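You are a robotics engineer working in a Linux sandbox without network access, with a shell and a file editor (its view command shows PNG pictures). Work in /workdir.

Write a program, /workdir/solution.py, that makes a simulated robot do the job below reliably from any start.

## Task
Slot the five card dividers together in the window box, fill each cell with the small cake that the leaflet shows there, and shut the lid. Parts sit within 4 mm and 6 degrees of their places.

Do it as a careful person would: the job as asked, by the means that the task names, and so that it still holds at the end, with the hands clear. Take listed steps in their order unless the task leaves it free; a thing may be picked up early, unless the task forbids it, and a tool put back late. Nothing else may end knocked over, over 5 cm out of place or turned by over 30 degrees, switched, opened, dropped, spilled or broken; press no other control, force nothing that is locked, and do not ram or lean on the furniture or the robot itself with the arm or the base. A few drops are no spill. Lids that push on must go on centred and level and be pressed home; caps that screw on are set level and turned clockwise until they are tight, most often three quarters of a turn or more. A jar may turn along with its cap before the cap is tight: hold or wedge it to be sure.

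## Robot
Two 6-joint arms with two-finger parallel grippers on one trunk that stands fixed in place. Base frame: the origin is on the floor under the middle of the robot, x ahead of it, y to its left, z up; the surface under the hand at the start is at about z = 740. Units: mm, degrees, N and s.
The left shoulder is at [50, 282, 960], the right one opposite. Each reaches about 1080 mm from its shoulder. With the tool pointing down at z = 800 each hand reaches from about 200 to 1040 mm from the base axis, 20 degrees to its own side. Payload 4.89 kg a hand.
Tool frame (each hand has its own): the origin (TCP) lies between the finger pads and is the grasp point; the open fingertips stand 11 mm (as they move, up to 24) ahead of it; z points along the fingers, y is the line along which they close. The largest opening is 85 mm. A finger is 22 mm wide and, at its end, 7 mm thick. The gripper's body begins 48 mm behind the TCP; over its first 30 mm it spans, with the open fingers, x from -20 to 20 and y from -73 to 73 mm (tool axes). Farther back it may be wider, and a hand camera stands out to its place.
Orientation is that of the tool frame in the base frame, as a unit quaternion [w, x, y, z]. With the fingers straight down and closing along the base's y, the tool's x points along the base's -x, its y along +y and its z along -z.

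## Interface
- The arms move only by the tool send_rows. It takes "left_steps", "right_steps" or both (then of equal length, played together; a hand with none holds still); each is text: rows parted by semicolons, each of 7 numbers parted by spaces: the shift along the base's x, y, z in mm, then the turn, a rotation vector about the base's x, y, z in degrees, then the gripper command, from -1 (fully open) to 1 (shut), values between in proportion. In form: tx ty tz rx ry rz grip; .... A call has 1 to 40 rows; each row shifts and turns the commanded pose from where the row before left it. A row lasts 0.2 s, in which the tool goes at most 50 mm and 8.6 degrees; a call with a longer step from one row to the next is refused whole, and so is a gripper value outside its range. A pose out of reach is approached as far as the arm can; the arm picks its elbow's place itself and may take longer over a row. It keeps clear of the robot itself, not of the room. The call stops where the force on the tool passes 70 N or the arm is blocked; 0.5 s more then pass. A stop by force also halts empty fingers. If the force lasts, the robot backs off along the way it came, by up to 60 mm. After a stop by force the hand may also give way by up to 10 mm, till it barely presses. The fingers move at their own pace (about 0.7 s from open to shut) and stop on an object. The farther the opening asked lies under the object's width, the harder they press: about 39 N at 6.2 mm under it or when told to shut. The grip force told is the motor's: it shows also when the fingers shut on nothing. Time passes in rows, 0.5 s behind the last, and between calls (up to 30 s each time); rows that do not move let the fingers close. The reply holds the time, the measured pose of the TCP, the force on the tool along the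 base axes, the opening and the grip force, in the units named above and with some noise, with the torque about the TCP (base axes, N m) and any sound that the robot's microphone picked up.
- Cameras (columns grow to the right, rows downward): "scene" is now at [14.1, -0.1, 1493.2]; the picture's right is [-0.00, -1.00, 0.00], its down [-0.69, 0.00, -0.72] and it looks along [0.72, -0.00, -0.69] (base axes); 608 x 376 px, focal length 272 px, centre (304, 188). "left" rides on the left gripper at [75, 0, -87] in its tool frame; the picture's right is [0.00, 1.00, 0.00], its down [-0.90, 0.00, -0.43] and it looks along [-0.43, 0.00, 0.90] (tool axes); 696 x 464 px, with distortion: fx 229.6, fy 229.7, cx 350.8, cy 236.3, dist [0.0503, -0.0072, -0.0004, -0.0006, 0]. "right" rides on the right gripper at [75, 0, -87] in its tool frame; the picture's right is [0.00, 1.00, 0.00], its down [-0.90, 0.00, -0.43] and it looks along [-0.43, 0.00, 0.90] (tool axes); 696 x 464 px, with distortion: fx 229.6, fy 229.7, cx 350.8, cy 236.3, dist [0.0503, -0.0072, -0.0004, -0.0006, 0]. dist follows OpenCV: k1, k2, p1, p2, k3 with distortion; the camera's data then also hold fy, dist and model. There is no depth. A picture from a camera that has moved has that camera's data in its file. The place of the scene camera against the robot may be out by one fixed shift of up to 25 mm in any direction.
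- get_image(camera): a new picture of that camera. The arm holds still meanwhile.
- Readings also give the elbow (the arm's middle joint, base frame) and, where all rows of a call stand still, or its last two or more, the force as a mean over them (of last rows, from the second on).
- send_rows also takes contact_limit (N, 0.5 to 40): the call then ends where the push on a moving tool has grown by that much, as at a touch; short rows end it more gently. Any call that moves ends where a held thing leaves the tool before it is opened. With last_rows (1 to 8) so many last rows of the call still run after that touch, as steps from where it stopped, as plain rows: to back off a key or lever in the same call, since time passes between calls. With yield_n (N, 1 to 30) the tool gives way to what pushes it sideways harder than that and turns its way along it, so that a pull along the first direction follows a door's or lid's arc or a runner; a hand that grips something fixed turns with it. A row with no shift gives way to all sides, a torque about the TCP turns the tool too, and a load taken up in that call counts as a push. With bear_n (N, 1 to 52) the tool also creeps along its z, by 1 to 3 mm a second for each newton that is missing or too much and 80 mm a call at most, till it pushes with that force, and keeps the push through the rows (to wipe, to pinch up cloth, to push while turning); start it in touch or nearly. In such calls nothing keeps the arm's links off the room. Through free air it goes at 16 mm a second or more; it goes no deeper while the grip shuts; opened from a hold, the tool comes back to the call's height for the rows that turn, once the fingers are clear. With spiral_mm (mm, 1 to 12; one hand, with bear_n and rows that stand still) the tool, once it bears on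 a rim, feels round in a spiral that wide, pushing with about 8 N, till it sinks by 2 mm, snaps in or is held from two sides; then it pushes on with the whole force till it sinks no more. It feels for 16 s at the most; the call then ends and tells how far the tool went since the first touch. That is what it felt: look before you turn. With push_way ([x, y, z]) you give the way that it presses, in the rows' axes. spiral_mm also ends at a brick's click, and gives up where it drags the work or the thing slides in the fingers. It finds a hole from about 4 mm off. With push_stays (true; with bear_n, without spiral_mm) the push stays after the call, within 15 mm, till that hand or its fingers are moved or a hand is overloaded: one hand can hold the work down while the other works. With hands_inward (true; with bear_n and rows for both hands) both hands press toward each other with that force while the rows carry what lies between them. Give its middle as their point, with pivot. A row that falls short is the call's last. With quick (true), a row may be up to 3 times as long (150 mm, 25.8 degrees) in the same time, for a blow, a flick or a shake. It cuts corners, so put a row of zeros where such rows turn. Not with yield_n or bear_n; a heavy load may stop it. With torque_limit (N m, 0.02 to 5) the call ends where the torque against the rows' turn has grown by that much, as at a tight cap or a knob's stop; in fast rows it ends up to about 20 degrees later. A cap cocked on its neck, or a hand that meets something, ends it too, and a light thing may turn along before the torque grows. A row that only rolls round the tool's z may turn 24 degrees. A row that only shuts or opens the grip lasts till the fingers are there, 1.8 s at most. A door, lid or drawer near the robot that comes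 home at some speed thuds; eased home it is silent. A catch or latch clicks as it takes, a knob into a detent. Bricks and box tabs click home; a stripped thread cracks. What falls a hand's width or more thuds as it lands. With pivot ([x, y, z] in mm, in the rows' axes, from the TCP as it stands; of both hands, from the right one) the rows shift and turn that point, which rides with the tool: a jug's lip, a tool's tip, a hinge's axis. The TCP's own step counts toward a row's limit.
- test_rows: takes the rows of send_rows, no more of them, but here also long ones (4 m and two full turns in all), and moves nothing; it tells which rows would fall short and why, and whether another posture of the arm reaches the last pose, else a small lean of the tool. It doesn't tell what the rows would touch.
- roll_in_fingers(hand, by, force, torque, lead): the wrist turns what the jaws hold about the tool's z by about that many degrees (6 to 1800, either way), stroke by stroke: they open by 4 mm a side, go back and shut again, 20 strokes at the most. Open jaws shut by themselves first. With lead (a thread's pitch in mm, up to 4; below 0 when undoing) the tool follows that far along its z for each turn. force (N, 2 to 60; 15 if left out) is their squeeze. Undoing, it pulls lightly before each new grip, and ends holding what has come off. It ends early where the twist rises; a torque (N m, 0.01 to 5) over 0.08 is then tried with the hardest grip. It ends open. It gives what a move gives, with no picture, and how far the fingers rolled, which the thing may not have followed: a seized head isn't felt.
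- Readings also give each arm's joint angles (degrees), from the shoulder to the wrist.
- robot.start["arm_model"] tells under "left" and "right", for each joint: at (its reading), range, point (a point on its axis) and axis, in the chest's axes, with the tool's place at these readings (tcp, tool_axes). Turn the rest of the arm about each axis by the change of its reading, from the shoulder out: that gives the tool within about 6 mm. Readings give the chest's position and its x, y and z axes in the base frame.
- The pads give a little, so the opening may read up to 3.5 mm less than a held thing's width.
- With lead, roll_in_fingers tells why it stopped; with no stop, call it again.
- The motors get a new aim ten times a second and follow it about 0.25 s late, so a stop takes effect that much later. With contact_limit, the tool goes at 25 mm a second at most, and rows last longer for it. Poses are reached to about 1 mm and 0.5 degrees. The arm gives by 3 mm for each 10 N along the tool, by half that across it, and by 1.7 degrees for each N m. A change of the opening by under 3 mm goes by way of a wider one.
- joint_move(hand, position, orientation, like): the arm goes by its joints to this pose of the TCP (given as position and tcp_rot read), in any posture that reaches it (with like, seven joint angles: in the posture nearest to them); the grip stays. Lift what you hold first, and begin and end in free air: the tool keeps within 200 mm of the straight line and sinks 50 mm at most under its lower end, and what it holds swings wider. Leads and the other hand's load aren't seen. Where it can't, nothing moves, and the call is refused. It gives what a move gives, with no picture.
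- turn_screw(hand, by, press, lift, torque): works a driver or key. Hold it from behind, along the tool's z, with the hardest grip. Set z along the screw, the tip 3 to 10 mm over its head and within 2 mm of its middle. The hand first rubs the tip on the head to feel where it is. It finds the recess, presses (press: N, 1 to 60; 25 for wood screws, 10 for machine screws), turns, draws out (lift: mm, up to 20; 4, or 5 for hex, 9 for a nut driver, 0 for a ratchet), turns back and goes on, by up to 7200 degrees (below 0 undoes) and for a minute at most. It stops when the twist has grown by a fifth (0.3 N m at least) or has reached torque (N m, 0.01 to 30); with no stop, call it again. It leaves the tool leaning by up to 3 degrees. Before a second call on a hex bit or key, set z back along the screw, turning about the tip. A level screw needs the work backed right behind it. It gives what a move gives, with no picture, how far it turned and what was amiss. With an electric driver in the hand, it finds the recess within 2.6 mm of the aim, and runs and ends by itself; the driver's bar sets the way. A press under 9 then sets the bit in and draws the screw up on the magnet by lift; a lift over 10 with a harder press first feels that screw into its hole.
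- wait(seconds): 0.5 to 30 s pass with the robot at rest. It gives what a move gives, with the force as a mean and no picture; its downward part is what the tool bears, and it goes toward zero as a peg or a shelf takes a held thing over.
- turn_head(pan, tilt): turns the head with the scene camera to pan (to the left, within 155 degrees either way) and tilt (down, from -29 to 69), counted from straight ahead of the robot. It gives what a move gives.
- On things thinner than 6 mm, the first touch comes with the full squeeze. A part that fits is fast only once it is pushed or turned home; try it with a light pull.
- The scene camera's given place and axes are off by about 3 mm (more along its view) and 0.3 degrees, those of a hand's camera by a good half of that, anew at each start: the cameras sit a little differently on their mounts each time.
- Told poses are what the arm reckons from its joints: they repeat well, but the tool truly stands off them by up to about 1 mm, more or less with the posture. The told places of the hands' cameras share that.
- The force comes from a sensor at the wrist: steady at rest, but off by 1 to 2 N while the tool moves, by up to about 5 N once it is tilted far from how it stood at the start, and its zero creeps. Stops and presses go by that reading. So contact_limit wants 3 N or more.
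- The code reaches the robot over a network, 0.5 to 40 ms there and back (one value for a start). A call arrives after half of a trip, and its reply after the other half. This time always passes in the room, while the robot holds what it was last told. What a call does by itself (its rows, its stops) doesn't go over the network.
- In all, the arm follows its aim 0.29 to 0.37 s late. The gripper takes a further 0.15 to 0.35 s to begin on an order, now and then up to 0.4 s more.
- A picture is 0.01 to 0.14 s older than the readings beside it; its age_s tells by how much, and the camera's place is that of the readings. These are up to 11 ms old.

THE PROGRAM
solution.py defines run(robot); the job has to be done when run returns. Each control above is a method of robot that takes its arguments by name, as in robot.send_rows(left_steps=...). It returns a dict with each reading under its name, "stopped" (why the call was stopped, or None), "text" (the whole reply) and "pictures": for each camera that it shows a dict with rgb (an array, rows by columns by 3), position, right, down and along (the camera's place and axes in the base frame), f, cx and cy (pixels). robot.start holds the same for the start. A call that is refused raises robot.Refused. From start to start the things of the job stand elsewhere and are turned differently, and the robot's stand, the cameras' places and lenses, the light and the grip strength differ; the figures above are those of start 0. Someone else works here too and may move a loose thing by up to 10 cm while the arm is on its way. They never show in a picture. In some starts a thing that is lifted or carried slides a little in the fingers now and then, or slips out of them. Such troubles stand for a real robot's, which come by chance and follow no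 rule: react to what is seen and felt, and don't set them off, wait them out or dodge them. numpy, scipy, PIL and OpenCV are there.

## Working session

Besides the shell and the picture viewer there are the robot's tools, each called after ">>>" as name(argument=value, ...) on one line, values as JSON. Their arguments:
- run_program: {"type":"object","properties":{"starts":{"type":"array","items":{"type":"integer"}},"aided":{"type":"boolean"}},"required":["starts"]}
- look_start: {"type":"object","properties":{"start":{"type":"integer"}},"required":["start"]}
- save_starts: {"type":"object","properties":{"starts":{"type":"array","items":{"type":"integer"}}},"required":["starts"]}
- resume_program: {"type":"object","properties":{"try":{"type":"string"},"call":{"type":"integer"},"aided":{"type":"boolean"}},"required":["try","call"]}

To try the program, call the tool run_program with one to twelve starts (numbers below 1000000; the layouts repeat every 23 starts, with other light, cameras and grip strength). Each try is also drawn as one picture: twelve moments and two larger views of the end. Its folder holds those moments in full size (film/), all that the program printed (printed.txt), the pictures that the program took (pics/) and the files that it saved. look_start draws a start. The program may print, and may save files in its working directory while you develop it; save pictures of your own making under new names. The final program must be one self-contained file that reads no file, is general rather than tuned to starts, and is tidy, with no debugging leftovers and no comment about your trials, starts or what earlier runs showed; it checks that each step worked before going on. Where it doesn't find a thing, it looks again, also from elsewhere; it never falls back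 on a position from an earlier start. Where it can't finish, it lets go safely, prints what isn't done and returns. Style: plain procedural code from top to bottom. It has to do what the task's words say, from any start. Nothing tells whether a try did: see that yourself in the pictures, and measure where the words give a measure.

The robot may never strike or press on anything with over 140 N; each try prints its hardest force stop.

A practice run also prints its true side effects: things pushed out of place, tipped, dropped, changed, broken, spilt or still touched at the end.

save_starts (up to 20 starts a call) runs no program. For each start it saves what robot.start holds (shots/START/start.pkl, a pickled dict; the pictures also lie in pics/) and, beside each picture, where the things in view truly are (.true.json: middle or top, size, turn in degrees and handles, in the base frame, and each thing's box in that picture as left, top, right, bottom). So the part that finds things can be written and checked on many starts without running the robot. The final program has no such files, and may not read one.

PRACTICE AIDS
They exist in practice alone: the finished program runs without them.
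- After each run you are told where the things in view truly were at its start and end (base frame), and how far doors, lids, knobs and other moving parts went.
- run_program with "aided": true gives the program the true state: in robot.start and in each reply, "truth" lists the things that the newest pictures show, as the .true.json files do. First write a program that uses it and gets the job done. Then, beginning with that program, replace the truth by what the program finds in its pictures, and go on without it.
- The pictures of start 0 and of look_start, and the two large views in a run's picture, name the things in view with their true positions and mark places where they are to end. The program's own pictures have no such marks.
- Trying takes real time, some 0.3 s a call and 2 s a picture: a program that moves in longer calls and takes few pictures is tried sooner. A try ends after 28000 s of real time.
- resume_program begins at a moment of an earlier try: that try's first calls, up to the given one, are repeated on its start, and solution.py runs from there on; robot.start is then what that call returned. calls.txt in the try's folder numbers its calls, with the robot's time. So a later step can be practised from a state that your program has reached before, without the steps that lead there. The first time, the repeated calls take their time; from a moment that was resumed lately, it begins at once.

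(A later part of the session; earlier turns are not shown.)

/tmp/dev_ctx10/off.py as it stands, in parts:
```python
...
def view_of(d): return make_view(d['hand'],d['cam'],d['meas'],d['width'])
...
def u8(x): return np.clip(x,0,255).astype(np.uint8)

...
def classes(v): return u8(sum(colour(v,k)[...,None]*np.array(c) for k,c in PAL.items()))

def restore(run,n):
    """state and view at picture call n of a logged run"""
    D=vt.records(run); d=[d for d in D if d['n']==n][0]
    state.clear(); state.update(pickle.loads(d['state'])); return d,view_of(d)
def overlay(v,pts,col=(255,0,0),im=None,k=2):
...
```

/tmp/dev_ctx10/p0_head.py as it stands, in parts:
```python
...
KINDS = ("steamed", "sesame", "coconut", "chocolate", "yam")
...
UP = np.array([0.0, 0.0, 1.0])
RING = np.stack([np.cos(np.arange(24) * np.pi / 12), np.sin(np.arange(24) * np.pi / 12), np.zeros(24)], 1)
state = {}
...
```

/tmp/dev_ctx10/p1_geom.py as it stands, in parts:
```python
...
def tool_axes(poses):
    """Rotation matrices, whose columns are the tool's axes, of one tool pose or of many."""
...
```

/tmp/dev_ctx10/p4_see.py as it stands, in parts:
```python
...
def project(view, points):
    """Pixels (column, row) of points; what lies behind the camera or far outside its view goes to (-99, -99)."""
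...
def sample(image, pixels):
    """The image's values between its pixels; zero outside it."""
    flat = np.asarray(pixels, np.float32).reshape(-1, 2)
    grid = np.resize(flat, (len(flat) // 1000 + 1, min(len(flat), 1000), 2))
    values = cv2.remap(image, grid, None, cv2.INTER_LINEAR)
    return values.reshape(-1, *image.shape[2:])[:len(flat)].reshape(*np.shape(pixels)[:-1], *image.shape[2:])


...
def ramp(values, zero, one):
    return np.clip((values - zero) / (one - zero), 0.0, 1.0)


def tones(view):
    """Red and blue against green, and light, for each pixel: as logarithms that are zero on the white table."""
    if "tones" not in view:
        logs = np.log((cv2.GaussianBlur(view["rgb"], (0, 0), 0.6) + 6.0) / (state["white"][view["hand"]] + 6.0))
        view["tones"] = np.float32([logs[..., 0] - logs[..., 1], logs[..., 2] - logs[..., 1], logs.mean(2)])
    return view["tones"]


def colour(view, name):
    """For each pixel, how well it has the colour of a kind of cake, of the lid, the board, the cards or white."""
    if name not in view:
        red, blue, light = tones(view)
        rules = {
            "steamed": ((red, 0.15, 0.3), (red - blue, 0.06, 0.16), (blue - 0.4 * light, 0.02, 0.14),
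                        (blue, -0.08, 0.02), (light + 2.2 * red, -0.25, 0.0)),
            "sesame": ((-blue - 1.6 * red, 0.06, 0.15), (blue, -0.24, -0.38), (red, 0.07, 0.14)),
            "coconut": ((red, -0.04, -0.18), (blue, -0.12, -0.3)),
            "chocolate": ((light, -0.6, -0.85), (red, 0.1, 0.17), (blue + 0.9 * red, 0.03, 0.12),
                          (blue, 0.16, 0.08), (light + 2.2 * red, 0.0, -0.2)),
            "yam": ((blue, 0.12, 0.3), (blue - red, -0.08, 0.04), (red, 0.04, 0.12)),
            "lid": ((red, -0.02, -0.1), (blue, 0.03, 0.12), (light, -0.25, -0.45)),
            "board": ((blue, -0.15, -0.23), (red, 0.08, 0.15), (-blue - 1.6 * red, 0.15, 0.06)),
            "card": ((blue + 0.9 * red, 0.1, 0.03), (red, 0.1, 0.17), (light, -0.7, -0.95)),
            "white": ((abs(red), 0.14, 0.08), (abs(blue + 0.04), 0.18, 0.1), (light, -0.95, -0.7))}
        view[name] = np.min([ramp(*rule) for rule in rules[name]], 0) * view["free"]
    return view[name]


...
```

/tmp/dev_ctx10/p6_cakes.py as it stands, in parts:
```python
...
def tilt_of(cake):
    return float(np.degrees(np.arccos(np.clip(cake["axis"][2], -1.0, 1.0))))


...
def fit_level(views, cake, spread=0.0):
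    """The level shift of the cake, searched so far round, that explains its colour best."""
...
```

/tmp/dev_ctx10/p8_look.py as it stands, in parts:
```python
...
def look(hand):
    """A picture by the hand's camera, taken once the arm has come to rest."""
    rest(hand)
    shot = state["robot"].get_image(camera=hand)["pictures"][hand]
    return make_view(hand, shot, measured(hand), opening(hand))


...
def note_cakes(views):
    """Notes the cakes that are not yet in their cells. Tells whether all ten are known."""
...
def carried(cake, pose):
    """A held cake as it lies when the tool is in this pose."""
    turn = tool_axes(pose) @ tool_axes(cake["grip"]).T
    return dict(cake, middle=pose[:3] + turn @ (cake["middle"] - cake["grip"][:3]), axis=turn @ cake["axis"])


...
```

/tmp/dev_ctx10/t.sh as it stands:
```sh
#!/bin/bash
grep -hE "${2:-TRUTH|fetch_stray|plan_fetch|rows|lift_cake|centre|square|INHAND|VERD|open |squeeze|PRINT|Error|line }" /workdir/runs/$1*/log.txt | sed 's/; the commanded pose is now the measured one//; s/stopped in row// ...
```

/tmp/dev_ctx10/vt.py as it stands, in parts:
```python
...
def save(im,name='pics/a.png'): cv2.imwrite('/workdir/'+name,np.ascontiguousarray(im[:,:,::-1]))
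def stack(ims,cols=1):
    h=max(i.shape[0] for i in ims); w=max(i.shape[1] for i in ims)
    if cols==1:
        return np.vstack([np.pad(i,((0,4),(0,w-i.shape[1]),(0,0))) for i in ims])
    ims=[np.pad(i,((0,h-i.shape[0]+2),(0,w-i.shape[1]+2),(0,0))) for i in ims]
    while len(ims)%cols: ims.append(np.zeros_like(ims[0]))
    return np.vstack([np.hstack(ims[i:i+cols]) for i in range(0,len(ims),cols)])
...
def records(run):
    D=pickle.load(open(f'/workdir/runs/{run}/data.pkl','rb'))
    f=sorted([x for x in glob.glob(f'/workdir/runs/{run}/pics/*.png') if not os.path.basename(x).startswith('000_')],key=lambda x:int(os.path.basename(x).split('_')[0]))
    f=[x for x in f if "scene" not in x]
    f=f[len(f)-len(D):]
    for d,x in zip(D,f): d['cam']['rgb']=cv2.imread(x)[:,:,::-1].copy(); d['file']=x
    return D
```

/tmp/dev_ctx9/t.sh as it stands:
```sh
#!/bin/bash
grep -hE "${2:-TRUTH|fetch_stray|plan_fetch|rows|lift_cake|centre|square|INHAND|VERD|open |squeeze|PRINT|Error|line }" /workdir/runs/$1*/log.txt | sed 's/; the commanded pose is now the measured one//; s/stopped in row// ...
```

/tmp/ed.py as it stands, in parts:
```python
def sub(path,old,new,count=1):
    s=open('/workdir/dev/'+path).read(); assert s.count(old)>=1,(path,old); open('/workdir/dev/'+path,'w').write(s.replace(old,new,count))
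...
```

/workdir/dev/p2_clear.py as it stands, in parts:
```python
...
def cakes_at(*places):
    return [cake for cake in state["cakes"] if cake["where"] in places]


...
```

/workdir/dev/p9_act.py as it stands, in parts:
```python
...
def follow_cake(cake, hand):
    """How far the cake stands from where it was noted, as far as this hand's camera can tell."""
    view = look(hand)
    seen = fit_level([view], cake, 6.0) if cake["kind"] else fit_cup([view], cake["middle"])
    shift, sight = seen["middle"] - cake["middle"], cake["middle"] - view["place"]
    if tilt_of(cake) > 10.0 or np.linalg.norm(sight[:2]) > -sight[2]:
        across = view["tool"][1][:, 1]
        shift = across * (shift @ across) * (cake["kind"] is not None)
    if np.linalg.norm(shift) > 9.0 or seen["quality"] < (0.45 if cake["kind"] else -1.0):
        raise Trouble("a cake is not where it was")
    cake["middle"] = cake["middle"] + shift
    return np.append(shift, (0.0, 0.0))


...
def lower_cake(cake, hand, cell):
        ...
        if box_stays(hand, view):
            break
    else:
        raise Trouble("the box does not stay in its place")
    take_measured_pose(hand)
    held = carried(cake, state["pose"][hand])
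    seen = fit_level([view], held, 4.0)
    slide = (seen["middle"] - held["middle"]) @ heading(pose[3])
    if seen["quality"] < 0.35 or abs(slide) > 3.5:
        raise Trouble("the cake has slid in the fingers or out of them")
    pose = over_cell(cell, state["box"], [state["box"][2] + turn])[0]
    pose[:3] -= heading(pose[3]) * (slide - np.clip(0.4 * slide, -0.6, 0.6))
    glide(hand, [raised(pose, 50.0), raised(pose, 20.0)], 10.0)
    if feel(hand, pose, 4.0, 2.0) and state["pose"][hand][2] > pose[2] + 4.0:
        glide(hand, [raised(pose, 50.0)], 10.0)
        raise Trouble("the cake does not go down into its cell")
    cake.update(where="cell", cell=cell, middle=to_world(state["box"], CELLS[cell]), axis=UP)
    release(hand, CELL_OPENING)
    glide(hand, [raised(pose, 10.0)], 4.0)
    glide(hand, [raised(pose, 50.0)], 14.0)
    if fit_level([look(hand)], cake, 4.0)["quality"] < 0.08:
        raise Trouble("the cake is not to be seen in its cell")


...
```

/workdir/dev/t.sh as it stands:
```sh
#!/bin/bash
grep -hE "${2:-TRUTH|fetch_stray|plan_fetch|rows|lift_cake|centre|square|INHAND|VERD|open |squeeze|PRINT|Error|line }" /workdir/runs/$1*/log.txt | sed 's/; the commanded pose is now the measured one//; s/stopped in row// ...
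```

```bash
cd /workdir; cat dev/p6_cakes.py; grep -E "^ *(9[0-9][0-9]) " runs/041_start184/log.txt | grep -E "take_cake|follow_cake" | cut -c1-200; cat > /tmp/a.py <<'E'
exec(open('/workdir/dev/off.py').read())
D=vt.records('041_start184')
ns=[d['n'] for d in D if 'follow_cake' in d['tag'] and d['n']>625]; print(ns)
ims=[]
for n in ns[:3]+ns[-2:]:
    d,v=restore('041_start184',n)
    cake=min(cakes_at('table'),key=lambda c:np.linalg.norm(c['middle'][:2]-d['pose'][:2]))
    s=fit_level([v],cake,6.0); print(n,d['pose'],cake['kind'],s['middle']-cake['middle'],s['quality'])
    c=project(v,cake['middle'][None])[0].astype(int)
    for im in (u8(v['rgb']),classes(v)):
        ims.append(cv2.resize(np.pad(im,((100,100),(100,100),(0,0)))[c[1]+100-60:c[1]+100+60,c[0]+100-80:c[0]+100+80],None,fx=2,fy=2))
save(stack(ims,4))
E
python3 /tmp/a.py
```

```text
# ---------------------------------------------------------------- finding the cakes

CUP = ((0.0, 17.0, 0), (18.0, 22.2, 0))
SHAPES = {  # height over the base, radius, and whether the stretch below has the cake's own colour
    "steamed": CUP + ((18, 20.5, 0), (27, 20.5, 1), (33, 18.5, 1), (36, 14, 1), (36.1, 5, 1), (37, 0, 0)),
    "sesame": CUP + ((18, 19.5, 0), (25, 18.6, 1), (31, 15.4, 1), (36, 10.5, 1), (37.5, 6, 1), (38, 0, 1)),
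    "coconut": CUP + ((18, 20, 0), (22, 20, 1), (29, 17.5, 1), (32.5, 16, 1), (38, 12, 0)),
    "chocolate": CUP + ((18, 20, 0), (22, 20.5, 1), (30, 18.5, 1), (35, 14.5, 1), (37.5, 6, 1), (38, 0, 1)),
    "yam": CUP + ((18, 18.5, 0), (32, 20, 1), (35, 18, 1), (36.5, 8, 1), (38, 7, 0))}
PATCH, PATCH_PITCH = 128, 0.6


def cross_axes(axis):
    """Rows: two unit vectors square to the axis, and the axis."""
    first = np.cross(axis, (1.0, 0.0, 0.0) if abs(axis[0]) < 0.8 else UP)
    first /= np.linalg.norm(first)
    return np.array([first, np.cross(axis, first), axis])


def leaned(lean):
    """The upward axis, tipped by the length of lean (degrees) toward its direction."""
    return Rotation.from_rotvec((-lean[1], lean[0], 0.0), degrees=True).apply(UP)


def tilt_of(cake):
    return float(np.degrees(np.arccos(np.clip(cake["axis"][2], -1.0, 1.0))))


def screens(but):
    """The things that can hide a cake whose middle is at but."""
    blocks = [thing for thing in obstacles(("table", "box", "lid")) if np.linalg.norm(thing[0] - but) > 15.0]
    return blocks + [(middle, axes, half + 1.0) for middle, axes, half in box_blocks()]


def patch_of(view, kind, middle, blocks):
    """The view's surroundings of a cake, drawn square to the line of sight: where its colour is, and what counts."""
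    distance = np.linalg.norm(middle - view["place"])
    axes = cross_axes((middle - view["place"]) / distance)
    steps = (np.arange(PATCH) - PATCH / 2) * PATCH_PITCH
    points = middle + steps[None, :, None] * axes[0] + steps[:, None, None] * axes[1]
    pixels = project(view, points)
    weight = sample(view["free"] * (1.0 - colour(view, "lid")), pixels)
    for centre, turn, half in blocks:
        if np.linalg.norm(np.maximum(abs((middle - centre) @ turn) - half, 0)) < 130.0:
            start, way = (view["place"] - centre) @ turn, (points - view["place"]) @ turn + 1e-6
            low, high = (-half - start) / way, (half - start) / way
            enters, leaves = np.minimum(low, high).max(-1), np.maximum(low, high).min(-1)
            weight[(enters < leaves) & (enters < 1.0 - 5.0 / distance)] = 0.0
    weight *= (200.0 / max(distance, 130.0)) ** 2
    seen = weight * sample(colour(view, kind), pixels) * (steps[None, :] ** 2 + steps[:, None] ** 2 < 36.0 ** 2)
    return {"place": view["place"], "axes": axes, "scale": distance / PATCH_PITCH, "weight": weight, "seen": seen,
            "total": seen.sum()}


def overlap(patches, kind, middle, axis):
    """How well a cake that stands so covers its colour in the patches (0 to 1)."""
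    shape = np.array(SHAPES[kind])
    heights = shape[:, 0] - CAKE_HEIGHT / 2
    rings = middle + heights[:, None, None] * axis + shape[:, 1, None, None] * (RING @ cross_axes(axis))
    both, either = 0.0, 150.0
    for patch in patches:
        local = (rings - patch["place"]) @ patch["axes"].T
        pixels = np.int32((local[..., :2] / local[..., 2:] * patch["scale"] + PATCH / 2) * 16)
        drawn = np.zeros((PATCH, PATCH), np.float32)
        level = (patch["place"] - middle) @ axis
        for index in np.argsort(-abs((heights[1:] + heights[:-1]) / 2 - level)):
            hull = cv2.convexHull(pixels[index:index + 2].reshape(-1, 2))
            cv2.fillConvexPoly(drawn, hull, shape[index + 1, 2], cv2.LINE_8, 4)
        common = np.vdot(drawn, patch["seen"])
        both, either = both + common, either + np.vdot(drawn, patch["weight"]) + patch["total"] - common
    return both / either


def nearest_views(views, point, count):
    shown = facing(views, point, 450.0)
    return sorted(shown, key=lambda view: np.linalg.norm(view["place"] - point))[:count]


def fit_colour(views, cake, search):
    """The place and axis near the cake's that explain its colour best; with search, it may lie in any way."""
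    blocks, kind = screens(cake["middle"]), cake["kind"]
    patches = [patch_of(view, kind, cake["middle"], blocks) for view in views]

    def score(values):
        return overlap(patches, kind, values[:3], leaned(values[3:]))

    way = cake["axis"][:2] / max(np.linalg.norm(cake["axis"][:2]), 1e-6)
    starts = [np.array([*cake["middle"], *(tilt_of(cake) * way)])]
    best = climb(score, starts[0], (4, 4, 4, 12, 12), 2, 0.05)
    if search and (score(best) < 0.8 or np.linalg.norm(best[3:]) > 35.0):
        height = cake["middle"][2] + 2.0 if in_box(cake["middle"], 8.0) else TABLE_Z + 21.0
        for tilt in (76.0, 137.0):
            for way in RING[::3, :2]:
                lean = tilt * way
                place = climb(lambda place: score(np.array([*place, height, *lean])),
                              cake["middle"][:2] - 9.0 * leaned(lean)[:2], (5, 5), 1, 0.3)
                starts.append(np.array([*place, height, *lean]))
        starts = sorted(starts[1:], key=score)[-2:]
        best = max([best] + [climb(score, start, (3, 3, 3, 12, 12), 2, 0.05) for start in starts], key=score)
    return dict(cake, middle=best[:3], axis=leaned(best[3:]), quality=score(best))


def fit_level(views, cake, spread=0.0):
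    """The level shift of the cake, searched so far round, that explains its colour best."""
    blocks, kind = screens(cake["middle"]), cake["kind"]
    patches = [patch_of(view, kind, cake["middle"], blocks) for view in views]

    def score(shift):
        return overlap(patches, kind, cake["middle"] + np.append(shift, 0.0), cake["axis"])

    shift = climb(score, max(np.vstack([(0.0, 0.0), spread * RING[::4, :2]]), key=score), (2.5, 2.5), 2, 0.05)
    return dict(cake, middle=cake["middle"] + np.append(shift, 0.0), quality=score(shift))


def fit_cup(views, middle):
    """A cake that stands on its head, from the bright round bottom of its cup."""
    top = UP * CAKE_HEIGHT / 2
    pairs = np.stack([15.6 * RING, 18.4 * RING], 1) + top

    def steps(place):
        return np.mean([contrast(view, np.append(place, middle[2]) + pairs, 0.1) for view in views], 0)

    def score(place):
        return steps(place).mean()

    shifts = combinations(np.arange(-6, 7, 1.5), np.arange(-6, 7, 1.5), [0])[:, :2]
    middle = np.append(climb(score, max(middle[:2] + shifts, key=score), (1, 1), 1, 0.05), middle[2])
    white = share(views, "white", middle + top + 11.0 * RING).mean()
    return {"kind": None, "middle": middle, "axis": -UP, "where": "table",
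            "quality": np.sort(steps(middle[:2]))[:16].mean() * white}


def ground(point):
    """The height of the board or the table under a point."""
    return BOARD_Z if np.all(abs(to_frame(state["board"], point)[:2]) < BOARD_HALF) else TABLE_Z


def peaks(values, points, least, apart):
    """The raster points at which the values peak, the highest first."""
    tops = np.argwhere((values == ndimage.maximum_filter(values, 9)) & (values > least))
    found = []
    for row, column in sorted(tops, key=lambda top: -values[tuple(top)]):
        if all(np.linalg.norm(points[row, column] - other) > apart for other in found):
            found.append(points[row, column])
    return found


def disc(radius, pitch, size):
    steps = np.arange(-size, size + 1) * pitch
    return np.float32(steps[:, None] ** 2 + steps[None, :] ** 2 <= radius ** 2)


def in_box(point, margin=0.0):
    return "box" in state and np.all(abs(to_frame(state["box"], point)[:2]) < (BOX_X + margin, BOX_Y + margin))


def on_table(views, point, near=None):
    """Whether the views show table or board round this point, and it is not in the box nor far from near."""
    if near is not None and np.linalg.norm((point - near)[:2]) > 75.0:
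        return False
    if outside(to_frame(state["board"], point)[:2], (-200.0, -545.0), (350.0, 545.0)) > 0.0:
        return False
    ring = np.append(point[:2], TABLE_Z + 6) + 40.0 * RING
    plain = share(views, "white", ring) + share(views, "board", ring) + share(views, "card", ring)
    return plain.mean() > 0.6 and not in_box(point, 8.0) and len(facing(views, point, 450.0)) > 0


def apart_from(point, cakes):
    return all(np.linalg.norm(point[:2] - cake["middle"][:2]) > 33.0 for cake in cakes)


def find_cups(views, cakes, near):
    """Cakes that stand on their heads, away from the given ones."""
    inner, outer = disc(15.0, 1.5, 16) - disc(9.0, 1.5, 16), disc(23.0, 1.5, 16) - disc(19.0, 1.5, 16)
    quarter = np.pad(np.ones((17, 17), np.float32), (0, 16))
    kernel, cups = quarter * (inner / (inner * quarter).sum() - outer / (outer * quarter).sum()), []
    for base in (TABLE_Z, BOARD_Z):
        points = raster(base + CAKE_HEIGHT, 1.5)
        grey = mean_grey(views, points)
        rise = np.min([cv2.filter2D(grey, -1, np.rot90(kernel, count).copy()) for count in range(4)], 0)
        spots = [point for point in peaks(rise * (share(views, "white", points) > 0.7), points, 0.02, 20.0)
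                 if ground(point) == base and apart_from(point, cakes) and on_table(views, point, near)]
        cups += [fit_cup(nearest_views(views, point, 4), point - UP * CAKE_HEIGHT / 2) for point in spots[:8]]
    return [cup for cup in cups if cup["quality"] > 0.27]


def colour_spots(views, kind, height):
    """The points at that height round which the views show the most of a cake's colour, the best first."""
    points, kernel = raster(height, 3.0), disc(18.0, 3.0, 6)
    cover = cv2.filter2D(share(views, kind, points), -1, kernel / kernel.sum())
    return peaks(cover - ndimage.grey_opening(cover, 21), points, 0.07, 36.0)


def fit_spot(views, kind, point, foot):
    """The cake that lies in any way under a spot of its colour, with its foot at about that height."""
    guess = {"kind": kind, "middle": np.append(point[:2], foot + CAKE_HEIGHT / 2), "axis": UP, "where": "table"}
    return fit_colour(nearest_views(views, guess["middle"], 4), guess, True)


def distinct(fits):
    """The best of the fits at each place."""
    cakes = []
    for cake in sorted(fits, key=lambda cake: -cake["quality"]):
        if apart_from(cake["middle"], cakes):
            cakes.append(cake)
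    return cakes


def find_cakes(views, near=None):
    """The cakes that these views show outside the box: all of them, or those near a point."""
    fits = []
    for kind in KINDS:
        spots = [point for point in colour_spots(views, kind, TABLE_Z + 32.0) if on_table(views, point, near)]
        fits += [fit_spot(views, kind, point, ground(point)) for point in spots[:4]]
    fits = [cake for cake in fits if cake["quality"] > 0.52 and tilt_of(cake) < 158.0
            and TABLE_Z + 10 < cake["middle"][2] < BOARD_Z + 30 and on_table(views, cake["middle"])]
    return distinct(fits + find_cups(views, fits, near))


def fit_upturned(views, place):
    """A cake that lies in the box near this place with its cup up, from the cup's bright outline."""
    def scores(shifts, lean):
        axis, total = leaned(lean), 0.0
        cup = np.vstack([(height - CAKE_HEIGHT / 2) * axis + radius * RING @ cross_axes(axis) for height, radius, _ in CUP])
        for view in views:
            pixels = project(view, place + np.pad(shifts, ((0, 0), (0, 1)))[:, None] + cup)
            for part, weight in ((pixels, 0.6), (pixels[:, :len(RING)], 0.4)):
                rim = np.take_along_axis(part, (part @ RING[:, :2].T).argmax(1)[..., None], 1)
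                step = sample(view["grey"], rim - 2.0 * RING[:, :2]) - sample(view["grey"], rim + 2.0 * RING[:, :2])
                total = total + weight * (step / (abs(step) + 0.1) * sample(view["free"], rim)).mean(1)
        return total / len(views)

    shifts, leans = combinations(*[np.arange(-16.0, 17.0, 2.0)] * 2), [*(137.0 * RING[::2, :2]), (180.0, 0.0)]
    table = np.array([scores(shifts, lean) for lean in leans])
    row, column = np.unravel_index(table.argmax(), table.shape)
    best = climb(lambda values: scores(values[None, :2], values[2:])[0], [*shifts[column], *leans[row]], (1, 1, 8, 8))
    return {"kind": None, "middle": place + np.append(best[:2], 0.0), "axis": leaned(best[2:]),
            "quality": scores(best[None, :2], best[2:])[0]}


def find_strays(views):
    """The cakes that these views show in the box or on top of it, beyond those that are known."""
    known, found = cakes_at("table", "cell"), []
    for kind in KINDS:
        same, fits = [cake for cake in known if cake["kind"] == kind], []
        for foot in (FLOOR_Z, FLOOR_Z + 34.0) if len(same) < 2 else ():
            spots = [point for point in colour_spots(views, kind, foot + 32.0) if in_box(point, 8.0)]
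            fits += [fit_spot(views, kind, point, foot) for point in spots[:4] if apart_from(point, same)]
        found += distinct(fit for fit in fits if fit["quality"] > 0.4 and in_box(fit["middle"], 8.0)
                          and all(np.linalg.norm(fit["middle"] - cake["middle"]) > 28.0 for cake in known))[:2 - len(same)]
    if len(known + found) < len(CELLS):
        places = [place for place in to_world(state["box"], CELLS) + 2.0 * UP if apart_from(place, known + found)]
        fits = [fit_upturned(nearest_views(views, place, 4), place) for place in places]
        found += distinct(fit for fit in fits if fit["quality"] > 0.47 and apart_from(fit["middle"], known + found))
    return [dict(cake, where="astray") for cake in found[:len(CELLS) - len(known)]]
 919  1144   take_cake <yam [641.  262.4 771. ] t0 q0.85 table> left [ 642.2  264.5  794.2 -120.     6. ]
 922  1147    = follow_cake [-0.2 -0.6  0.   0.   0. ] <yam [640.8 261.8 771. ] t0 q0.85 table>TRUE(yam c [641. 262. 771.] yaw151 t0)
 925  1149    = follow_cake [0.  0.3 0.  0.  0. ] <yam [640.8 262.1 771. ] t0 q0.85 table>TRUE(yam c [641. 262. 771.] yaw151 t0)
[633, 685, 764, 816, 868, 922, 925]
633 [ 645.81  270.89  863.81 -120.      6.  ] yam [ 0.12 -0.15  0.  ] 0.4448201
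685 [ 645.91  270.73  863.81 -120.      6.  ] yam [-0.5  -0.59  0.  ] 0.44248137
764 [ 645.98  270.85  863.81 -120.      6.  ] yam [-0.5  -0.56  0.  ] 0.43525067
922 [ 645.89  270.87  863.81 -120.      6.  ] yam [-0.25 -0.62  0.  ] 0.45345002
925 [ 643.55  266.63  824.02 -120.      6.  ] yam [0.03 0.32 0.  ] 0.46337166
```

View /workdir/pics/a.png

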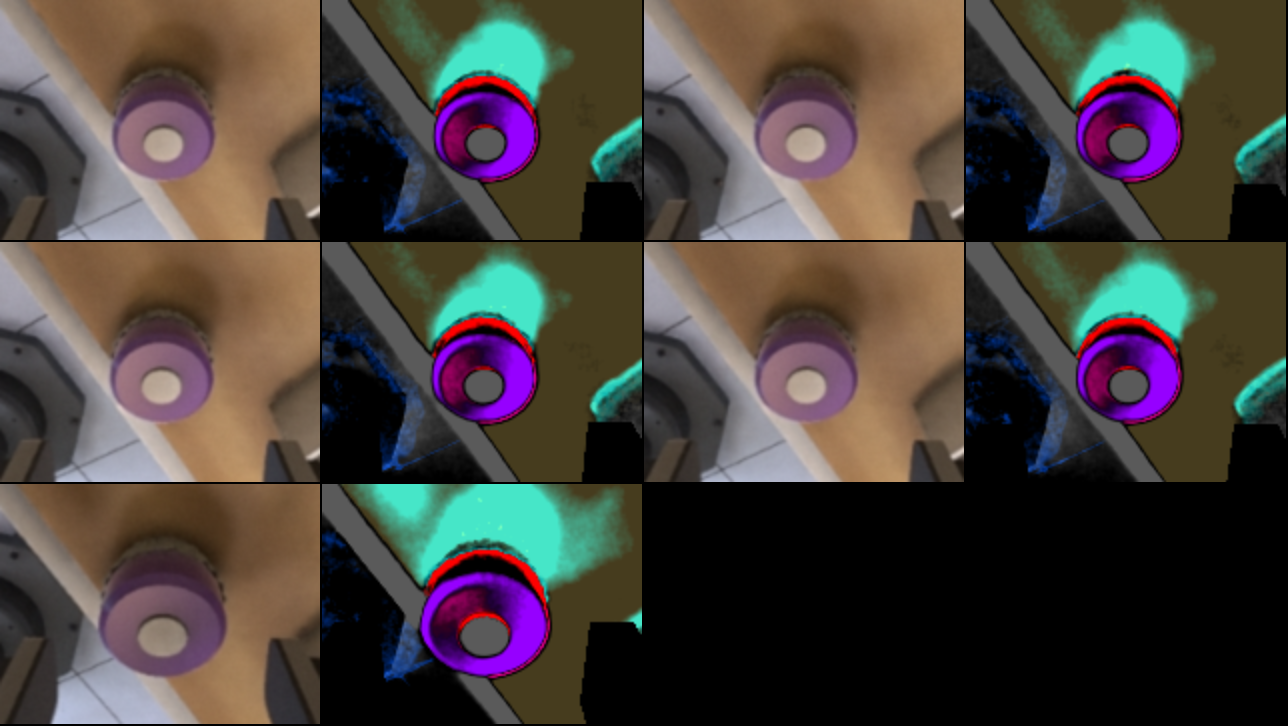

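```bash
cd /workdir; cat > /tmp/q.py <<'E'
exec(open('/workdir/dev/off.py').read())
import os
out=[]
for run in sorted(r for r in os.listdir('/workdir/runs') if r[:3] in sys.argv[1:]):
    D=vt.records(run)
    for d in D:
        if 'follow_cake' not in d['tag']: continue
        state.clear(); state.update(pickle.loads(d['state'])); v=view_of(d)
        pose=d['pose']; tip=pose[:3]+tool_axes(pose)[:,2]*70
        cake=min(cakes_at('table'),key=lambda c:np.linalg.norm(c['middle']-tip))
        if not cake['kind']: continue
        s=fit_level([v],cake,6.0)
        T=[t for t in d['truth'] if t['name'].startswith(cake['kind'])]
        e=min([np.array(t['centre'])-s['middle'] for t in T],key=np.linalg.norm,default=np.full(3,99.))
        out.append((s['quality'],run,d['n'],cake['kind'],tilt_of(cake),e,np.linalg.norm(s['middle']-cake['middle'])))
out.sort(key=lambda o:o[0])
print(len(out))
for o in out[:32]: print('%.2f %s %d %s t%.0f'%o[:5],o[5],'%.1f'%o[6])
E
python3 /tmp/q.py 037 041
python3 - <<'E'
import re,glob,numpy as np
H=[];C=[];B=[];K=[]
for f in glob.glob('/workdir/runs/0[34][71]_*/log.txt'):
    for l in open(f):
        m=re.search(r'fit_level <(\w+) .* q([\d.]+) (hand|cell)>',l)
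        if m: (H if m[3]=='hand' else C).append((float(m[2]),m[1],f.split('/')[3][4:],l[:4],'TRUE' in l))
print('hand',sorted(H)[:14]); print('cell',sorted(C)[:20])
E
```

```text
635
0.00 037_start166 82 yam t0 [-55.1  -3.6   0. ] 0.0
0.00 037_start171 740 yam t0 [ 20.06 -90.6    0.  ] 0.0
0.00 037_start172 667 yam t0 [-71.75  66.87   0.  ] 0.0
0.00 041_start179 306 sesame t0 [64.92 54.34  0.  ] 0.0
0.00 041_start183 392 steamed t0 [49.68 12.1   0.  ] 0.0
0.00 041_start186 358 yam t0 [  3.6 -97.9   0. ] 0.0
0.00 037_start175 367 sesame t0 [62.6  96.16  3.  ] 25.6
0.00 037_start176 538 chocolate t0 [48.4 12.4  0. ] 14.4
0.00 037_start167 452 sesame t0 [-45.81 131.39   0.  ] 43.3
0.43 041_start184 868 yam t0 [ 0.19 -0.18  0.  ] 0.2
0.43 041_start184 816 yam t0 [0.15 0.16 0.  ] 0.6
0.44 041_start184 764 yam t0 [0.4  0.16 0.  ] 0.8
0.44 041_start184 685 yam t0 [0.47 0.31 0.  ] 0.8
0.44 041_start184 633 yam t0 [-0.05 -0.3   0.  ] 0.2
0.45 041_start184 922 yam t0 [0.24 0.2  0.  ] 0.7
0.46 041_start184 925 yam t0 [ 0.21 -0.13  0.  ] 0.3
0.49 041_start177 577 yam t0 [0.61 0.37 0.  ] 1.0
0.49 041_start188 879 yam t0 [-0.74 -1.85  0.  ] 0.9
0.60 041_start177 402 steamed t0 [-0.27 -1.34  0.  ] 0.4
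0.62 041_start180 390 steamed t0 [ 0.85 -0.37  0.  ] 0.3
0.64 037_start176 743 yam t0 [ 1.02 -0.39  0.  ] 0.5
0.64 041_start188 80 coconut t0 [ 0.46 -0.3   0.  ] 1.0
0.64 037_start176 224 chocolate t136 [-0.07  0.53 -0.01] 0.5
0.65 041_start180 387 steamed t0 [ 0.69 -0.17  0.  ] 0.5
0.65 037_start168 473 steamed t74 [-1.42  0.35 -0.18] 1.7
0.65 041_start182 279 steamed t0 [ 1.23 -0.36  0.  ] 0.3
0.66 041_start177 580 yam t0 [1.11 0.58 0.  ] 0.5
0.66 041_start188 457 steamed t0 [ 0.33 -0.73  0.  ] 0.4
0.66 037_start172 80 coconut t0 [-0.15  0.09  0.  ] 0.5
0.67 041_start188 726 chocolate t0 [ 0.9  -0.04  0.  ] 0.4
0.67 041_start178 345 steamed t0 [0.64 0.72 0.  ] 0.5
0.67 041_start178 225 steamed t73 [0.03 0.9  0.08] 2.0
hand [(0.0, 'coconut', 'start165', ' 360', False), (0.0, 'coconut', 'start167', ' 740', False), (0.0, 'coconut', 'start169', ' 389', False), (0.0, 'coconut', 'start169', ' 394', False), (0.0, 'coconut', 'start169', ' 481', False), (0.0, 'coconut', 'start169', ' 486', False), (0.0, 'sesame', 'start167', ' 543', False), (0.0, 'sesame', 'start168', ' 558', False), (0.0, 'sesame', 'start171', ' 523', True), (0.0, 'yam', 'start165', ' 723', True), (0.0, 'yam', 'start167', ' 954', False), (0.02, 'yam', 'start172', ' 734', True), (0.06, 'sesame', 'start184', ' 417', False), (0.06, 'yam', 'start188', ' 764', False)]
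cell [(0.07, 'yam', 'start176', ' 688', True), (0.16, 'yam', 'start170', ' 646', True), (0.19, 'yam', 'start187', ' 406', True), (0.26, 'yam', 'start186', ' 481', True), (0.37, 'yam', 'start183', ' 686', True), (0.38, 'yam', 'start172', ' 661', True), (0.42, 'yam', 'start178', ' 544', True), (0.46, 'yam', 'start188', ' 898', True), (0.48, 'yam', 'start177', ' 596', True), (0.51, 'chocolate', 'start173', ' 543', True), (0.51, 'yam', 'start181', ' 745', True), (0.52, 'steamed', 'start168', ' 538', True), (0.55, 'yam', 'start179', ' 539', True), (0.59, 'coconut', 'start181', ' 797', True), (0.6, 'coconut', 'start181', ' 765', True), (0.6, 'yam', 'start182', ' 480', True), (0.61, 'steamed', 'start171', ' 504', True), (0.62, 'coconut', 'start182', ' 500', True), (0.63, 'steamed', 'start167', ' 425', True), (0.63, 'steamed', 'start177', ' 417', True)]
```

```bash
cd /workdir; cat > /tmp/a.py <<'E'
exec(open('/workdir/dev/off.py').read())
ims=[]
for run,n in (('037_start176',688),('037_start170',646),('041_start187',406),('041_start186',481),('037_start183',686),('037_start165',723),('037_start172',734),('037_start171',523),('041_start188',764)):
    run=run.replace('037_start183','041_start183')
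    d,v=restore(run,n)
    h=state['held'][d['hand']]
    p=carried(h,d['pose'])['middle'] if h else min(cakes_at('cell'),key=lambda c:np.linalg.norm(c['middle'][:2]-d['pose'][:2]))['middle']
    c=project(v,p[None])[0].astype(int)
    px=project(v,p+UP*17+13*RING[::6]); print(run,n,[np.round([sample(t,px[i:i+1])[0] for t in tones(v)],2) for i in range(4)])
    for im in (u8(v['rgb']),classes(v)):
        ims.append(cv2.resize(np.pad(im,((100,100),(100,100),(0,0)))[c[1]+100-60:c[1]+100+60,c[0]+100-70:c[0]+100+70],None,fx=1.7,fy=1.7))
save(stack(ims,6))
E
python3 /tmp/a.py
```

```text
037_start176 688 [array([ 0.24,  0.08, -0.4 ], dtype=float32), array([ 0.25,  0.17, -0.48], dtype=float32), array([ 0.27,  0.18, -0.57], dtype=float32), array([ 0.25,  0.12, -0.49], dtype=float32)]
037_start170 646 [array([ 0.25,  0.14, -0.41], dtype=float32), array([ 0.26,  0.19, -0.49], dtype=float32), array([ 0.26,  0.17, -0.54], dtype=float32), array([ 0.26,  0.15, -0.45], dtype=float32)]
041_start187 406 [array([ 0.22,  0.14, -0.4 ], dtype=float32), array([ 0.23,  0.12, -0.33], dtype=float32), array([ 0.24,  0.11, -0.38], dtype=float32), array([ 0.25,  0.16, -0.45], dtype=float32)]
041_start186 481 [array([ 0.23,  0.19, -0.46], dtype=float32), array([ 0.23,  0.15, -0.45], dtype=float32), array([ 0.22,  0.13, -0.52], dtype=float32), array([ 0.25,  0.22, -0.55], dtype=float32)]
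041_start183 686 [array([ 0.24,  0.21, -0.46], dtype=float32), array([ 0.23,  0.16, -0.38], dtype=float32), array([ 0.24,  0.15, -0.43], dtype=float32), array([ 0.24,  0.23, -0.59], dtype=float32)]
037_start165 723 [array([-0.  ,  0.07, -0.36], dtype=float32), array([ 0.01,  0.06, -0.58], dtype=float32), array([-0.06,  0.14,  0.01], dtype=float32), array([-0.04,  0.13, -0.04], dtype=float32)]
037_start172 734 [array([-0.04,  0.05, -0.49], dtype=float32), array([ 0.  ,  0.02, -0.07], dtype=float32), array([-0.  ,  0.  ,  0.04], dtype=float32), array([-0.02,  0.01,  0.06], dtype=float32)]
037_start171 523 [array([ 0.23, -0.34, -0.46], dtype=float32), array([ 0.21, -0.34, -0.43], dtype=float32), array([ 0.21, -0.34, -0.44], dtype=float32), array([ 0.2 , -0.33, -0.35], dtype=float32)]
041_start188 764 [array([ 0.2 , -0.34, -0.36], dtype=float32), array([ 0.22, -0.32, -0.42], dtype=float32), array([ 0.2 , -0.32, -0.37], dtype=float32), array([ 0.2 , -0.31, -0.32], dtype=float32)]
```

View /workdir/pics/a.png

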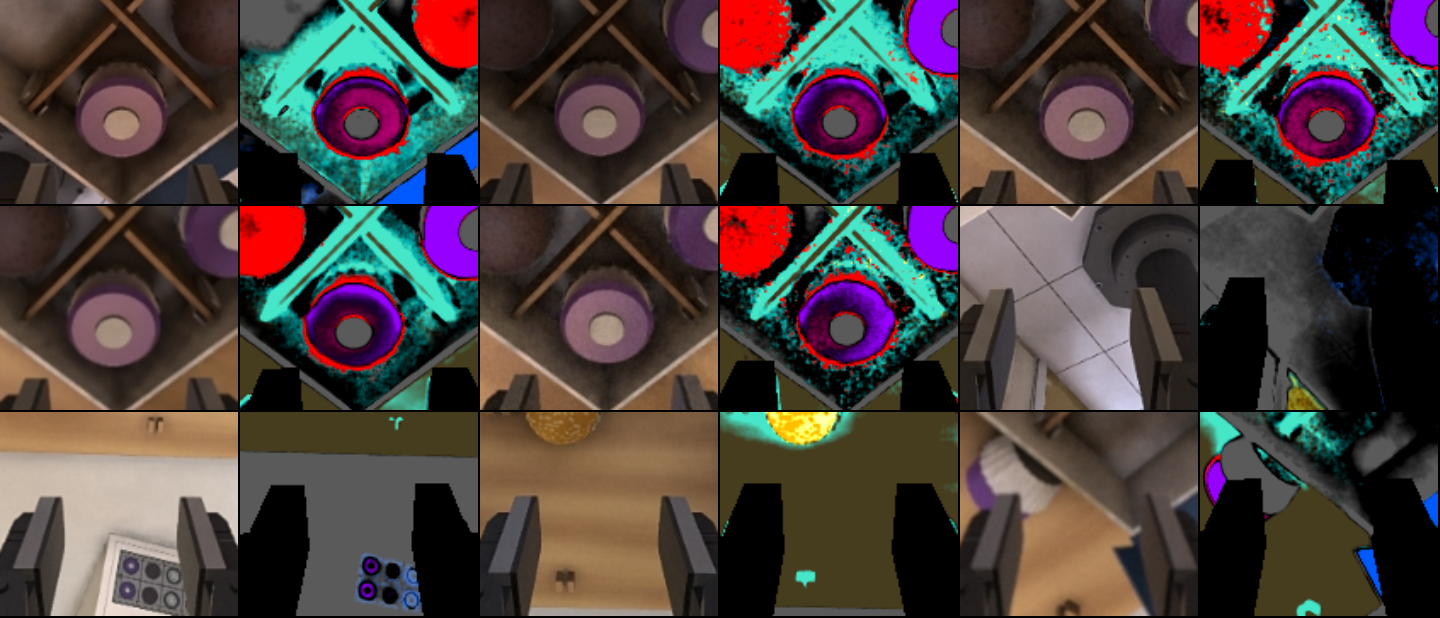

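```bash
cd /workdir; cat > /tmp/q2.py <<'E'
exec(open('/workdir/dev/off.py').read())
import os
old=colour
def new(view,name):
    if name!='yam': return old(view,name)
    if 'yam2' not in view:
        red,blue,light=tones(view)
        g=np.min([ramp(*r) for r in ((blue,0.03,0.11),(red,0.13,0.19),(red,0.36,0.3),(light,-0.8,-0.65),(light,-0.12,-0.25))],0)*view['free']
        view['yam2']=np.maximum(old(view,'yam'),g)
    return view['yam2']
out={}
for run in sorted(r for r in os.listdir('/workdir/runs') if r[:3] in sys.argv[1:]):
    D=vt.records(run)
    for d in D:
        if d['tag'][-1] not in ('follow_cake','lower_cake'): continue
        state.clear(); state.update(pickle.loads(d['state'])); pose=d['pose']; h=state['held'][d['hand']]
        tip=pose[:3]+tool_axes(pose)[:,2]*60
        cake=carried(h,pose) if h else min(cakes_at('table','cell'),key=lambda c:np.linalg.norm(c['middle']-tip))
        if cake['kind']!='yam': continue
        v=view_of(d); r=[]
        T=[t for t in d['truth'] if t['name'].startswith('yam') and np.linalg.norm(t['centre']-cake['middle'])<12]
        if not T: continue
        for colour in (old,new):
            s=fit_level([v],cake,4.0); r+=[s['quality'],np.linalg.norm((T[0]['centre']-s['middle'])[:2])]
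        out.setdefault(cake['where'],[]).append((*r,run,d['n']))
for k,o in out.items():
    o.sort(); a=np.array([x[:4] for x in o]); print(k,len(o),'mean',a.mean(0),'max',a.max(0),'min',a.min(0))
    for x in o[:7]: print('   %.2f e%.1f -> %.2f e%.1f %s %d'%x)
E
python3 /tmp/q2.py 037 041 029
```

```text
Traceback (most recent call last):
  File "/tmp/q2.py", line 24, in <module>
    s=fit_level([v],cake,4.0); r+=[s['quality'],np.linalg.norm((T[0]['centre']-s['middle'])[:2])]
  File "<string>", line 986, in fit_level
  File "<string>", line 913, in screens
  File "<string>", line 225, in box_blocks
KeyError: 'off'
```

```bash
cd /workdir; sed -i "s/state.clear(); state.update(pickle.loads(d\['state'\]));/state.clear(); state.update(pickle.loads(d['state'])); [c.setdefault('off',np.zeros(3)) for c in state['cards']]; [c.setdefault('rack',c['frame']) for c in state['cards']];/" /tmp/q2.py; sed -i "s/    state.clear(); state.update(pickle.loads(d\['state'\])); return d,view_of(d)/    state.clear(); state.update(pickle.loads(d['state'])); [c.setdefault('rack',c['frame']) for c in state['cards']]; return d,view_of(d)/" dev/off.py; python3 /tmp/q2.py 037 041 029
```

```text
table 156 mean [0.82 1.47 0.83 1.48] max [0.91 5.95 0.91 6.14] min [0.43 0.09 0.5  0.03]
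   0.43 e0.3 -> 0.77 e0.4 041_start184 868
   0.43 e0.2 -> 0.76 e0.7 041_start184 816
   0.44 e0.4 -> 0.77 e0.4 041_start184 764
   0.44 e0.6 -> 0.76 e0.5 041_start184 685
   0.44 e0.3 -> 0.77 e0.3 041_start184 633
   0.45 e0.3 -> 0.77 e0.5 041_start184 922
   0.46 e0.2 -> 0.70 e0.0 041_start184 925
hand 53 mean [0.73 2.14 0.73 2.14] max [0.89 4.61 0.89 4.42] min [0.38 0.46 0.38 0.46]
   0.38 e3.3 -> 0.38 e3.3 037_start176 752
   0.47 e4.2 -> 0.47 e4.2 037_start169 757
   0.56 e0.5 -> 0.56 e0.8 037_start176 681
   0.59 e2.0 -> 0.59 e2.0 029_start130 690
   0.59 e2.4 -> 0.60 e2.3 041_start187 399
   0.61 e2.4 -> 0.61 e2.4 041_start187 378
   0.62 e3.2 -> 0.62 e2.7 037_start175 568
cell 52 mean [0.67 1.75 0.76 1.69] max [0.85 4.01 0.84 4.  ] min [0.07 0.28 0.63 0.28]
   0.07 e1.1 -> 0.64 e0.7 037_start176 688
   0.16 e1.3 -> 0.72 e0.9 037_start170 646
   0.19 e1.3 -> 0.73 e0.8 041_start187 406
   0.26 e2.4 -> 0.77 e2.5 041_start186 481
   0.31 e4.0 -> 0.72 e4.0 029_start137 584
   0.37 e3.1 -> 0.77 e2.7 041_start183 686
   0.38 e2.2 -> 0.63 e2.6 037_start172 661
```

```bash
cd /workdir; python3 - <<'E'
exec(open('/tmp/ed.py').read())
sub('p4_see.py','''            "lid": ((red''','''            "yam in glare": ((blue, 0.03, 0.11), (red, 0.13, 0.19), (red, 0.36, 0.3), (light, -0.8, -0.65),
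                             (light, -0.12, -0.25)),
            "lid": ((red''')
sub('p4_see.py','''        view[name] = np.min([ramp(*rule) for rule in rules[name]], 0) * view["free"]
''','''        fits = [np.min([ramp(*rule) for rule in rules[look]], 0) for look in rules if look.startswith(name)]
        view[name] = np.max(fits, 0) * view["free"]
''')
sub('p4_see.py','for rule in rules[look]], 0) for look in rules if look.startswith(name)]','for rule in rules[key]], 0) for key in rules if key.startswith(name)]')
sub('p9_act.py','(0.45 if cake["kind"] else -1.0)','(0.25 if cake["kind"] else -1.0)')
sub('p9_act.py','if seen["quality"] < 0.35 or','if seen["quality"] < 0.2 or')
sub('p9_act.py','["quality"] < 0.08:','["quality"] < 0.15:')
E
cat > /tmp/q3.py <<'E'
exec(open('/workdir/dev/off.py').read())
import os
for run in sorted(r for r in os.listdir('/workdir/runs') if r[:3] in sys.argv[1]):
    D=vt.records(run); S=[d for d in D if 'survey' in d['tag']][:8]; nxt=[d for d in D if d['n']>S[-1]['n']][0]
    state.clear(); state.update(pickle.loads(nxt['state'])); [c.setdefault('rack',c['frame']) for c in state['cards']]
    old=state['cakes']; state['cakes']=[]
    V=[view_of(d) for d in S]; ok=note_cakes(V)
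    T={tuple(t['centre']):t for d in S for t in d['truth'] if t['name'].split()[0] in KINDS}.values()
    out=[]
    for c in state['cakes']:
        t=min(T,key=lambda t:np.linalg.norm(t['centre']-c['middle'])); e=np.linalg.norm(t['centre']-c['middle'])
        o=min(old,key=lambda t:np.linalg.norm(t['middle']-c['middle']))
        bad=(c['kind'] and not t['name'].startswith(c['kind'])) or e>5 or abs(t['tilt']-tilt_of(c))>15
        if bad or c['kind']=='yam': out.append('%s%s q%.2f(%.2f) e%.1f t%.0f/%d'%('!!' if bad else '',c['kind'],c['quality'],o['quality'],e,tilt_of(c),t['tilt']))
    print(run,ok,out,flush=True)
E
(python3 /tmp/q3.py 037 > /tmp/o1.txt & python3 /tmp/q3.py 041 > /tmp/o2.txt; wait); cat /tmp/o1.txt /tmp/o2.txt
```

```text
037_start165 True ['yam q0.83(0.83) e0.8 t0/0', 'yam q0.80(0.82) e0.9 t0/0']
037_start166 True ['yam q0.84(0.85) e1.6 t0/0', 'yam q0.79(0.80) e0.5 t0/0']
037_start167 True ['yam q0.84(0.85) e0.5 t0/0', 'yam q0.81(0.80) e0.3 t0/0']
037_start168 True ['yam q0.82(0.82) e2.2 t0/0', 'yam q0.77(0.80) e0.2 t0/0', '!!sesame q0.74(0.74) e4.7 t54/0']
037_start169 True ['yam q0.84(0.84) e1.6 t0/0', 'yam q0.83(0.83) e2.1 t0/0']
037_start170 True ['yam q0.84(0.84) e1.2 t0/0', 'yam q0.80(0.82) e1.4 t0/0']
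037_start171 True ['yam q0.80(0.81) e0.4 t0/0']
037_start172 True ['yam q0.84(0.84) e1.9 t0/0', 'yam q0.83(0.83) e0.4 t0/0']
037_start173 True ['yam q0.85(0.85) e0.9 t0/0', 'yam q0.84(0.86) e0.6 t0/0']
037_start174 True ['yam q0.84(0.84) e0.6 t0/0', 'yam q0.84(0.84) e0.4 t0/0']
037_start175 True ['yam q0.82(0.82) e1.9 t0/0', 'yam q0.81(0.81) e1.1 t0/0']
037_start176 True ['yam q0.87(0.87) e0.6 t0/0', 'yam q0.84(0.85) e0.4 t0/0']
041_start177 True ['yam q0.84(0.83) e1.5 t0/0', 'yam q0.81(0.81) e1.2 t0/0']
041_start178 True ['yam q0.85(0.85) e1.3 t0/0', 'yam q0.84(0.84) e0.9 t0/0']
041_start179 False ['yam q0.84(0.85) e0.7 t0/0', 'yam q0.81(0.81) e0.7 t0/0']
041_start180 True ['yam q0.85(0.85) e0.7 t0/0', 'yam q0.84(0.84) e1.1 t0/0']
041_start181 True ['yam q0.84(0.84) e1.4 t0/0', 'yam q0.83(0.83) e1.2 t0/0']
041_start182 True ['yam q0.84(0.83) e2.1 t0/0', 'yam q0.82(0.81) e2.1 t0/0']
041_start183 True ['yam q0.83(0.84) e0.4 t0/0', 'yam q0.81(0.81) e0.5 t0/0']
041_start184 True ['yam q0.87(0.87) e1.0 t0/0', 'yam q0.83(0.84) e0.6 t0/0']
041_start185 True ['yam q0.85(0.85) e1.0 t0/0']
041_start186 True ['yam q0.84(0.84) e1.6 t0/0', 'yam q0.79(0.79) e2.0 t0/0']
041_start187 True ['yam q0.81(0.81) e3.1 t0/0', 'yam q0.80(0.80) e2.6 t0/0']
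041_start188 True ['yam q0.81(0.81) e1.7 t0/0', 'yam q0.80(0.81) e1.2 t0/0']
```

```bash
cd /workdir; for s in 177 181; do echo == $s; dev/t.sh 041_start$s "." 210 | grep -v "^ *<" | grep -B9 "closed on no cake" ; done; echo == 188; dev/t.sh 041_start188 "." 210 | grep -v "^ *<" | grep -B10 -A8 "does not go down"
```

```text
== 177
  293   = note_card None 90.0 box off [ 0.  -0.  -0.3] proud 0.0
  293  fill_cell 0
  293   shift_cake <None [745.3 406.3 759. ] t180 q0.42 table> [[799.5 -20.4 -90.3]]
  306    = inspect None <None [743.6 405.  759. ] t180 q0.46 table>TRUE(sesam [743. 404. 759.] yaw55 t180)
  307    = plan_shift [left, [732.9 405.  771.3   0.   41. ], [706.6 238.3 781.2  40.  -63. ]] 
  307    take_cake <None [743.6 405.  759. ] t180 q0.46 table> left [732.9 405.  771.3   0.   41. ]
  312     = follow_cake [-0. -0. -0.  0.  0.] <None [743.6 405.  759. ] t180 q0.46 table>TRUE(sesam [743. 404. 759.] yaw55 t180)
  314     = follow_cake [ 0.  0. -0.  0.  0.] <None [743.6 405.  759. ] t180 q0.46 table>
  327  PRINT Trouble:
  327  PRINT the fingers closed on no cake
== 181
  348     rows left [672.8  -7.1 786.2] F [ 0.5 -0.9  0.7] w 39.6 g 0.9 
  362    = inspect None <steamed [673.1   0.5 771. ] t0 q0.79 table>TRUE(steam [674.   1. 771.] yaw-14 t0)
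  362   shift_cake <None [903.9 354.7 759. ] t180 q0.50 table> [[815.  -55.5 -90.4]]
  373    = inspect None <None [903.3 354.1 759. ] t180 q0.40 table>TRUE(cocon [905. 356. 759.] yaw171 t180)
  374    = plan_shift [left, [892.6 354.1 771.3   0.   41. ], [ 798.2  229.9  781.2 -120.   -63. ]] 
  374    take_cake <None [903.3 354.1 759. ] t180 q0.40 table> left [892.6 354.1 771.3   0.   41. ]
  378     = follow_cake [ 0. -0. -0.  0.  0.] <None [903.3 354.1 759. ] t180 q0.40 table>
  381     = follow_cake [-0.  0.  0.  0.  0.] <None [903.3 354.1 759. ] t180 q0.40 table>
  394  PRINT Trouble:
  394  PRINT the fingers closed on no cake
== 188
  385   take_cake <steamed [639.3  98.9 771. ] t0 q0.76 table> left [637.6  97.1 794.2  45.    6. ]
  392    = follow_cake [-0.2 -1.4  0.   0.   0. ] <steamed [639.1  97.5 771. ] t0 q0.76 table>TRUE(steam [640.  98. 771.] yaw-146 t0)
  394    = follow_cake [0.2 0.2 0.  0.  0. ] <steamed [639.3  97.7 771. ] t0 q0.76 table>TRUE(steam [640.  98. 771.] yaw-146 t0)
  399    = lift_cake None w 38.3 g 1.1
  399   lower_cake <steamed [639.3  97.7 771. ] t0 q0.76 hand> left 0
  405    INHAND steamed cake [-1.2 -0.3  0.9] tilt 0
  405    fit_frame 1 [784.9  -8.3 -89.1] moved [-1.3 -0.5  0.3] q0.49 TRUE(windo [786.  -8. 775.] yaw-89 t0) TRUE(long  [785.  -7. 769.] yaw-89 t0) TRUE(short [786. -37. 769.] yaw1 t2)
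  405    fit_level <steamed [816.7 111.8 834.8] t0 q0.65 hand> moved [ 0.8 -0.5  0. ] inbox [-119.6   33.6  834.8] TRUE(steam [817. 113. 834.] yaw-145 t0)
  408    rows left [812.1 109.8 819.5] F [ 0.2 -0.2  0.5] w 42.9 g 0.0 STOP  6 (left hand): the held thing left the tool
  410  PRINT Trouble:
  410  PRINT the cake does not go down into its cell
  410  take_stock
  410   free_hand left
  414    fit_level <steamed [803.6  83.2 834.5] t0 q0.32 hand> moved [-10.4 -28.9   0. ] inbox [-91.2  20.1 834.5] 
  416   free_hand right
  416   look_round
  441    fit_frame 4 [785.2  -6.6 -89.1] moved [ 0.2  3.4 -1.6] q0.38 
  445    = note_cakes False 
  489    fit_frame 11 [784.8  -6.6 -89.1] moved [-0.2  3.4 -1.6] q0.38 
```

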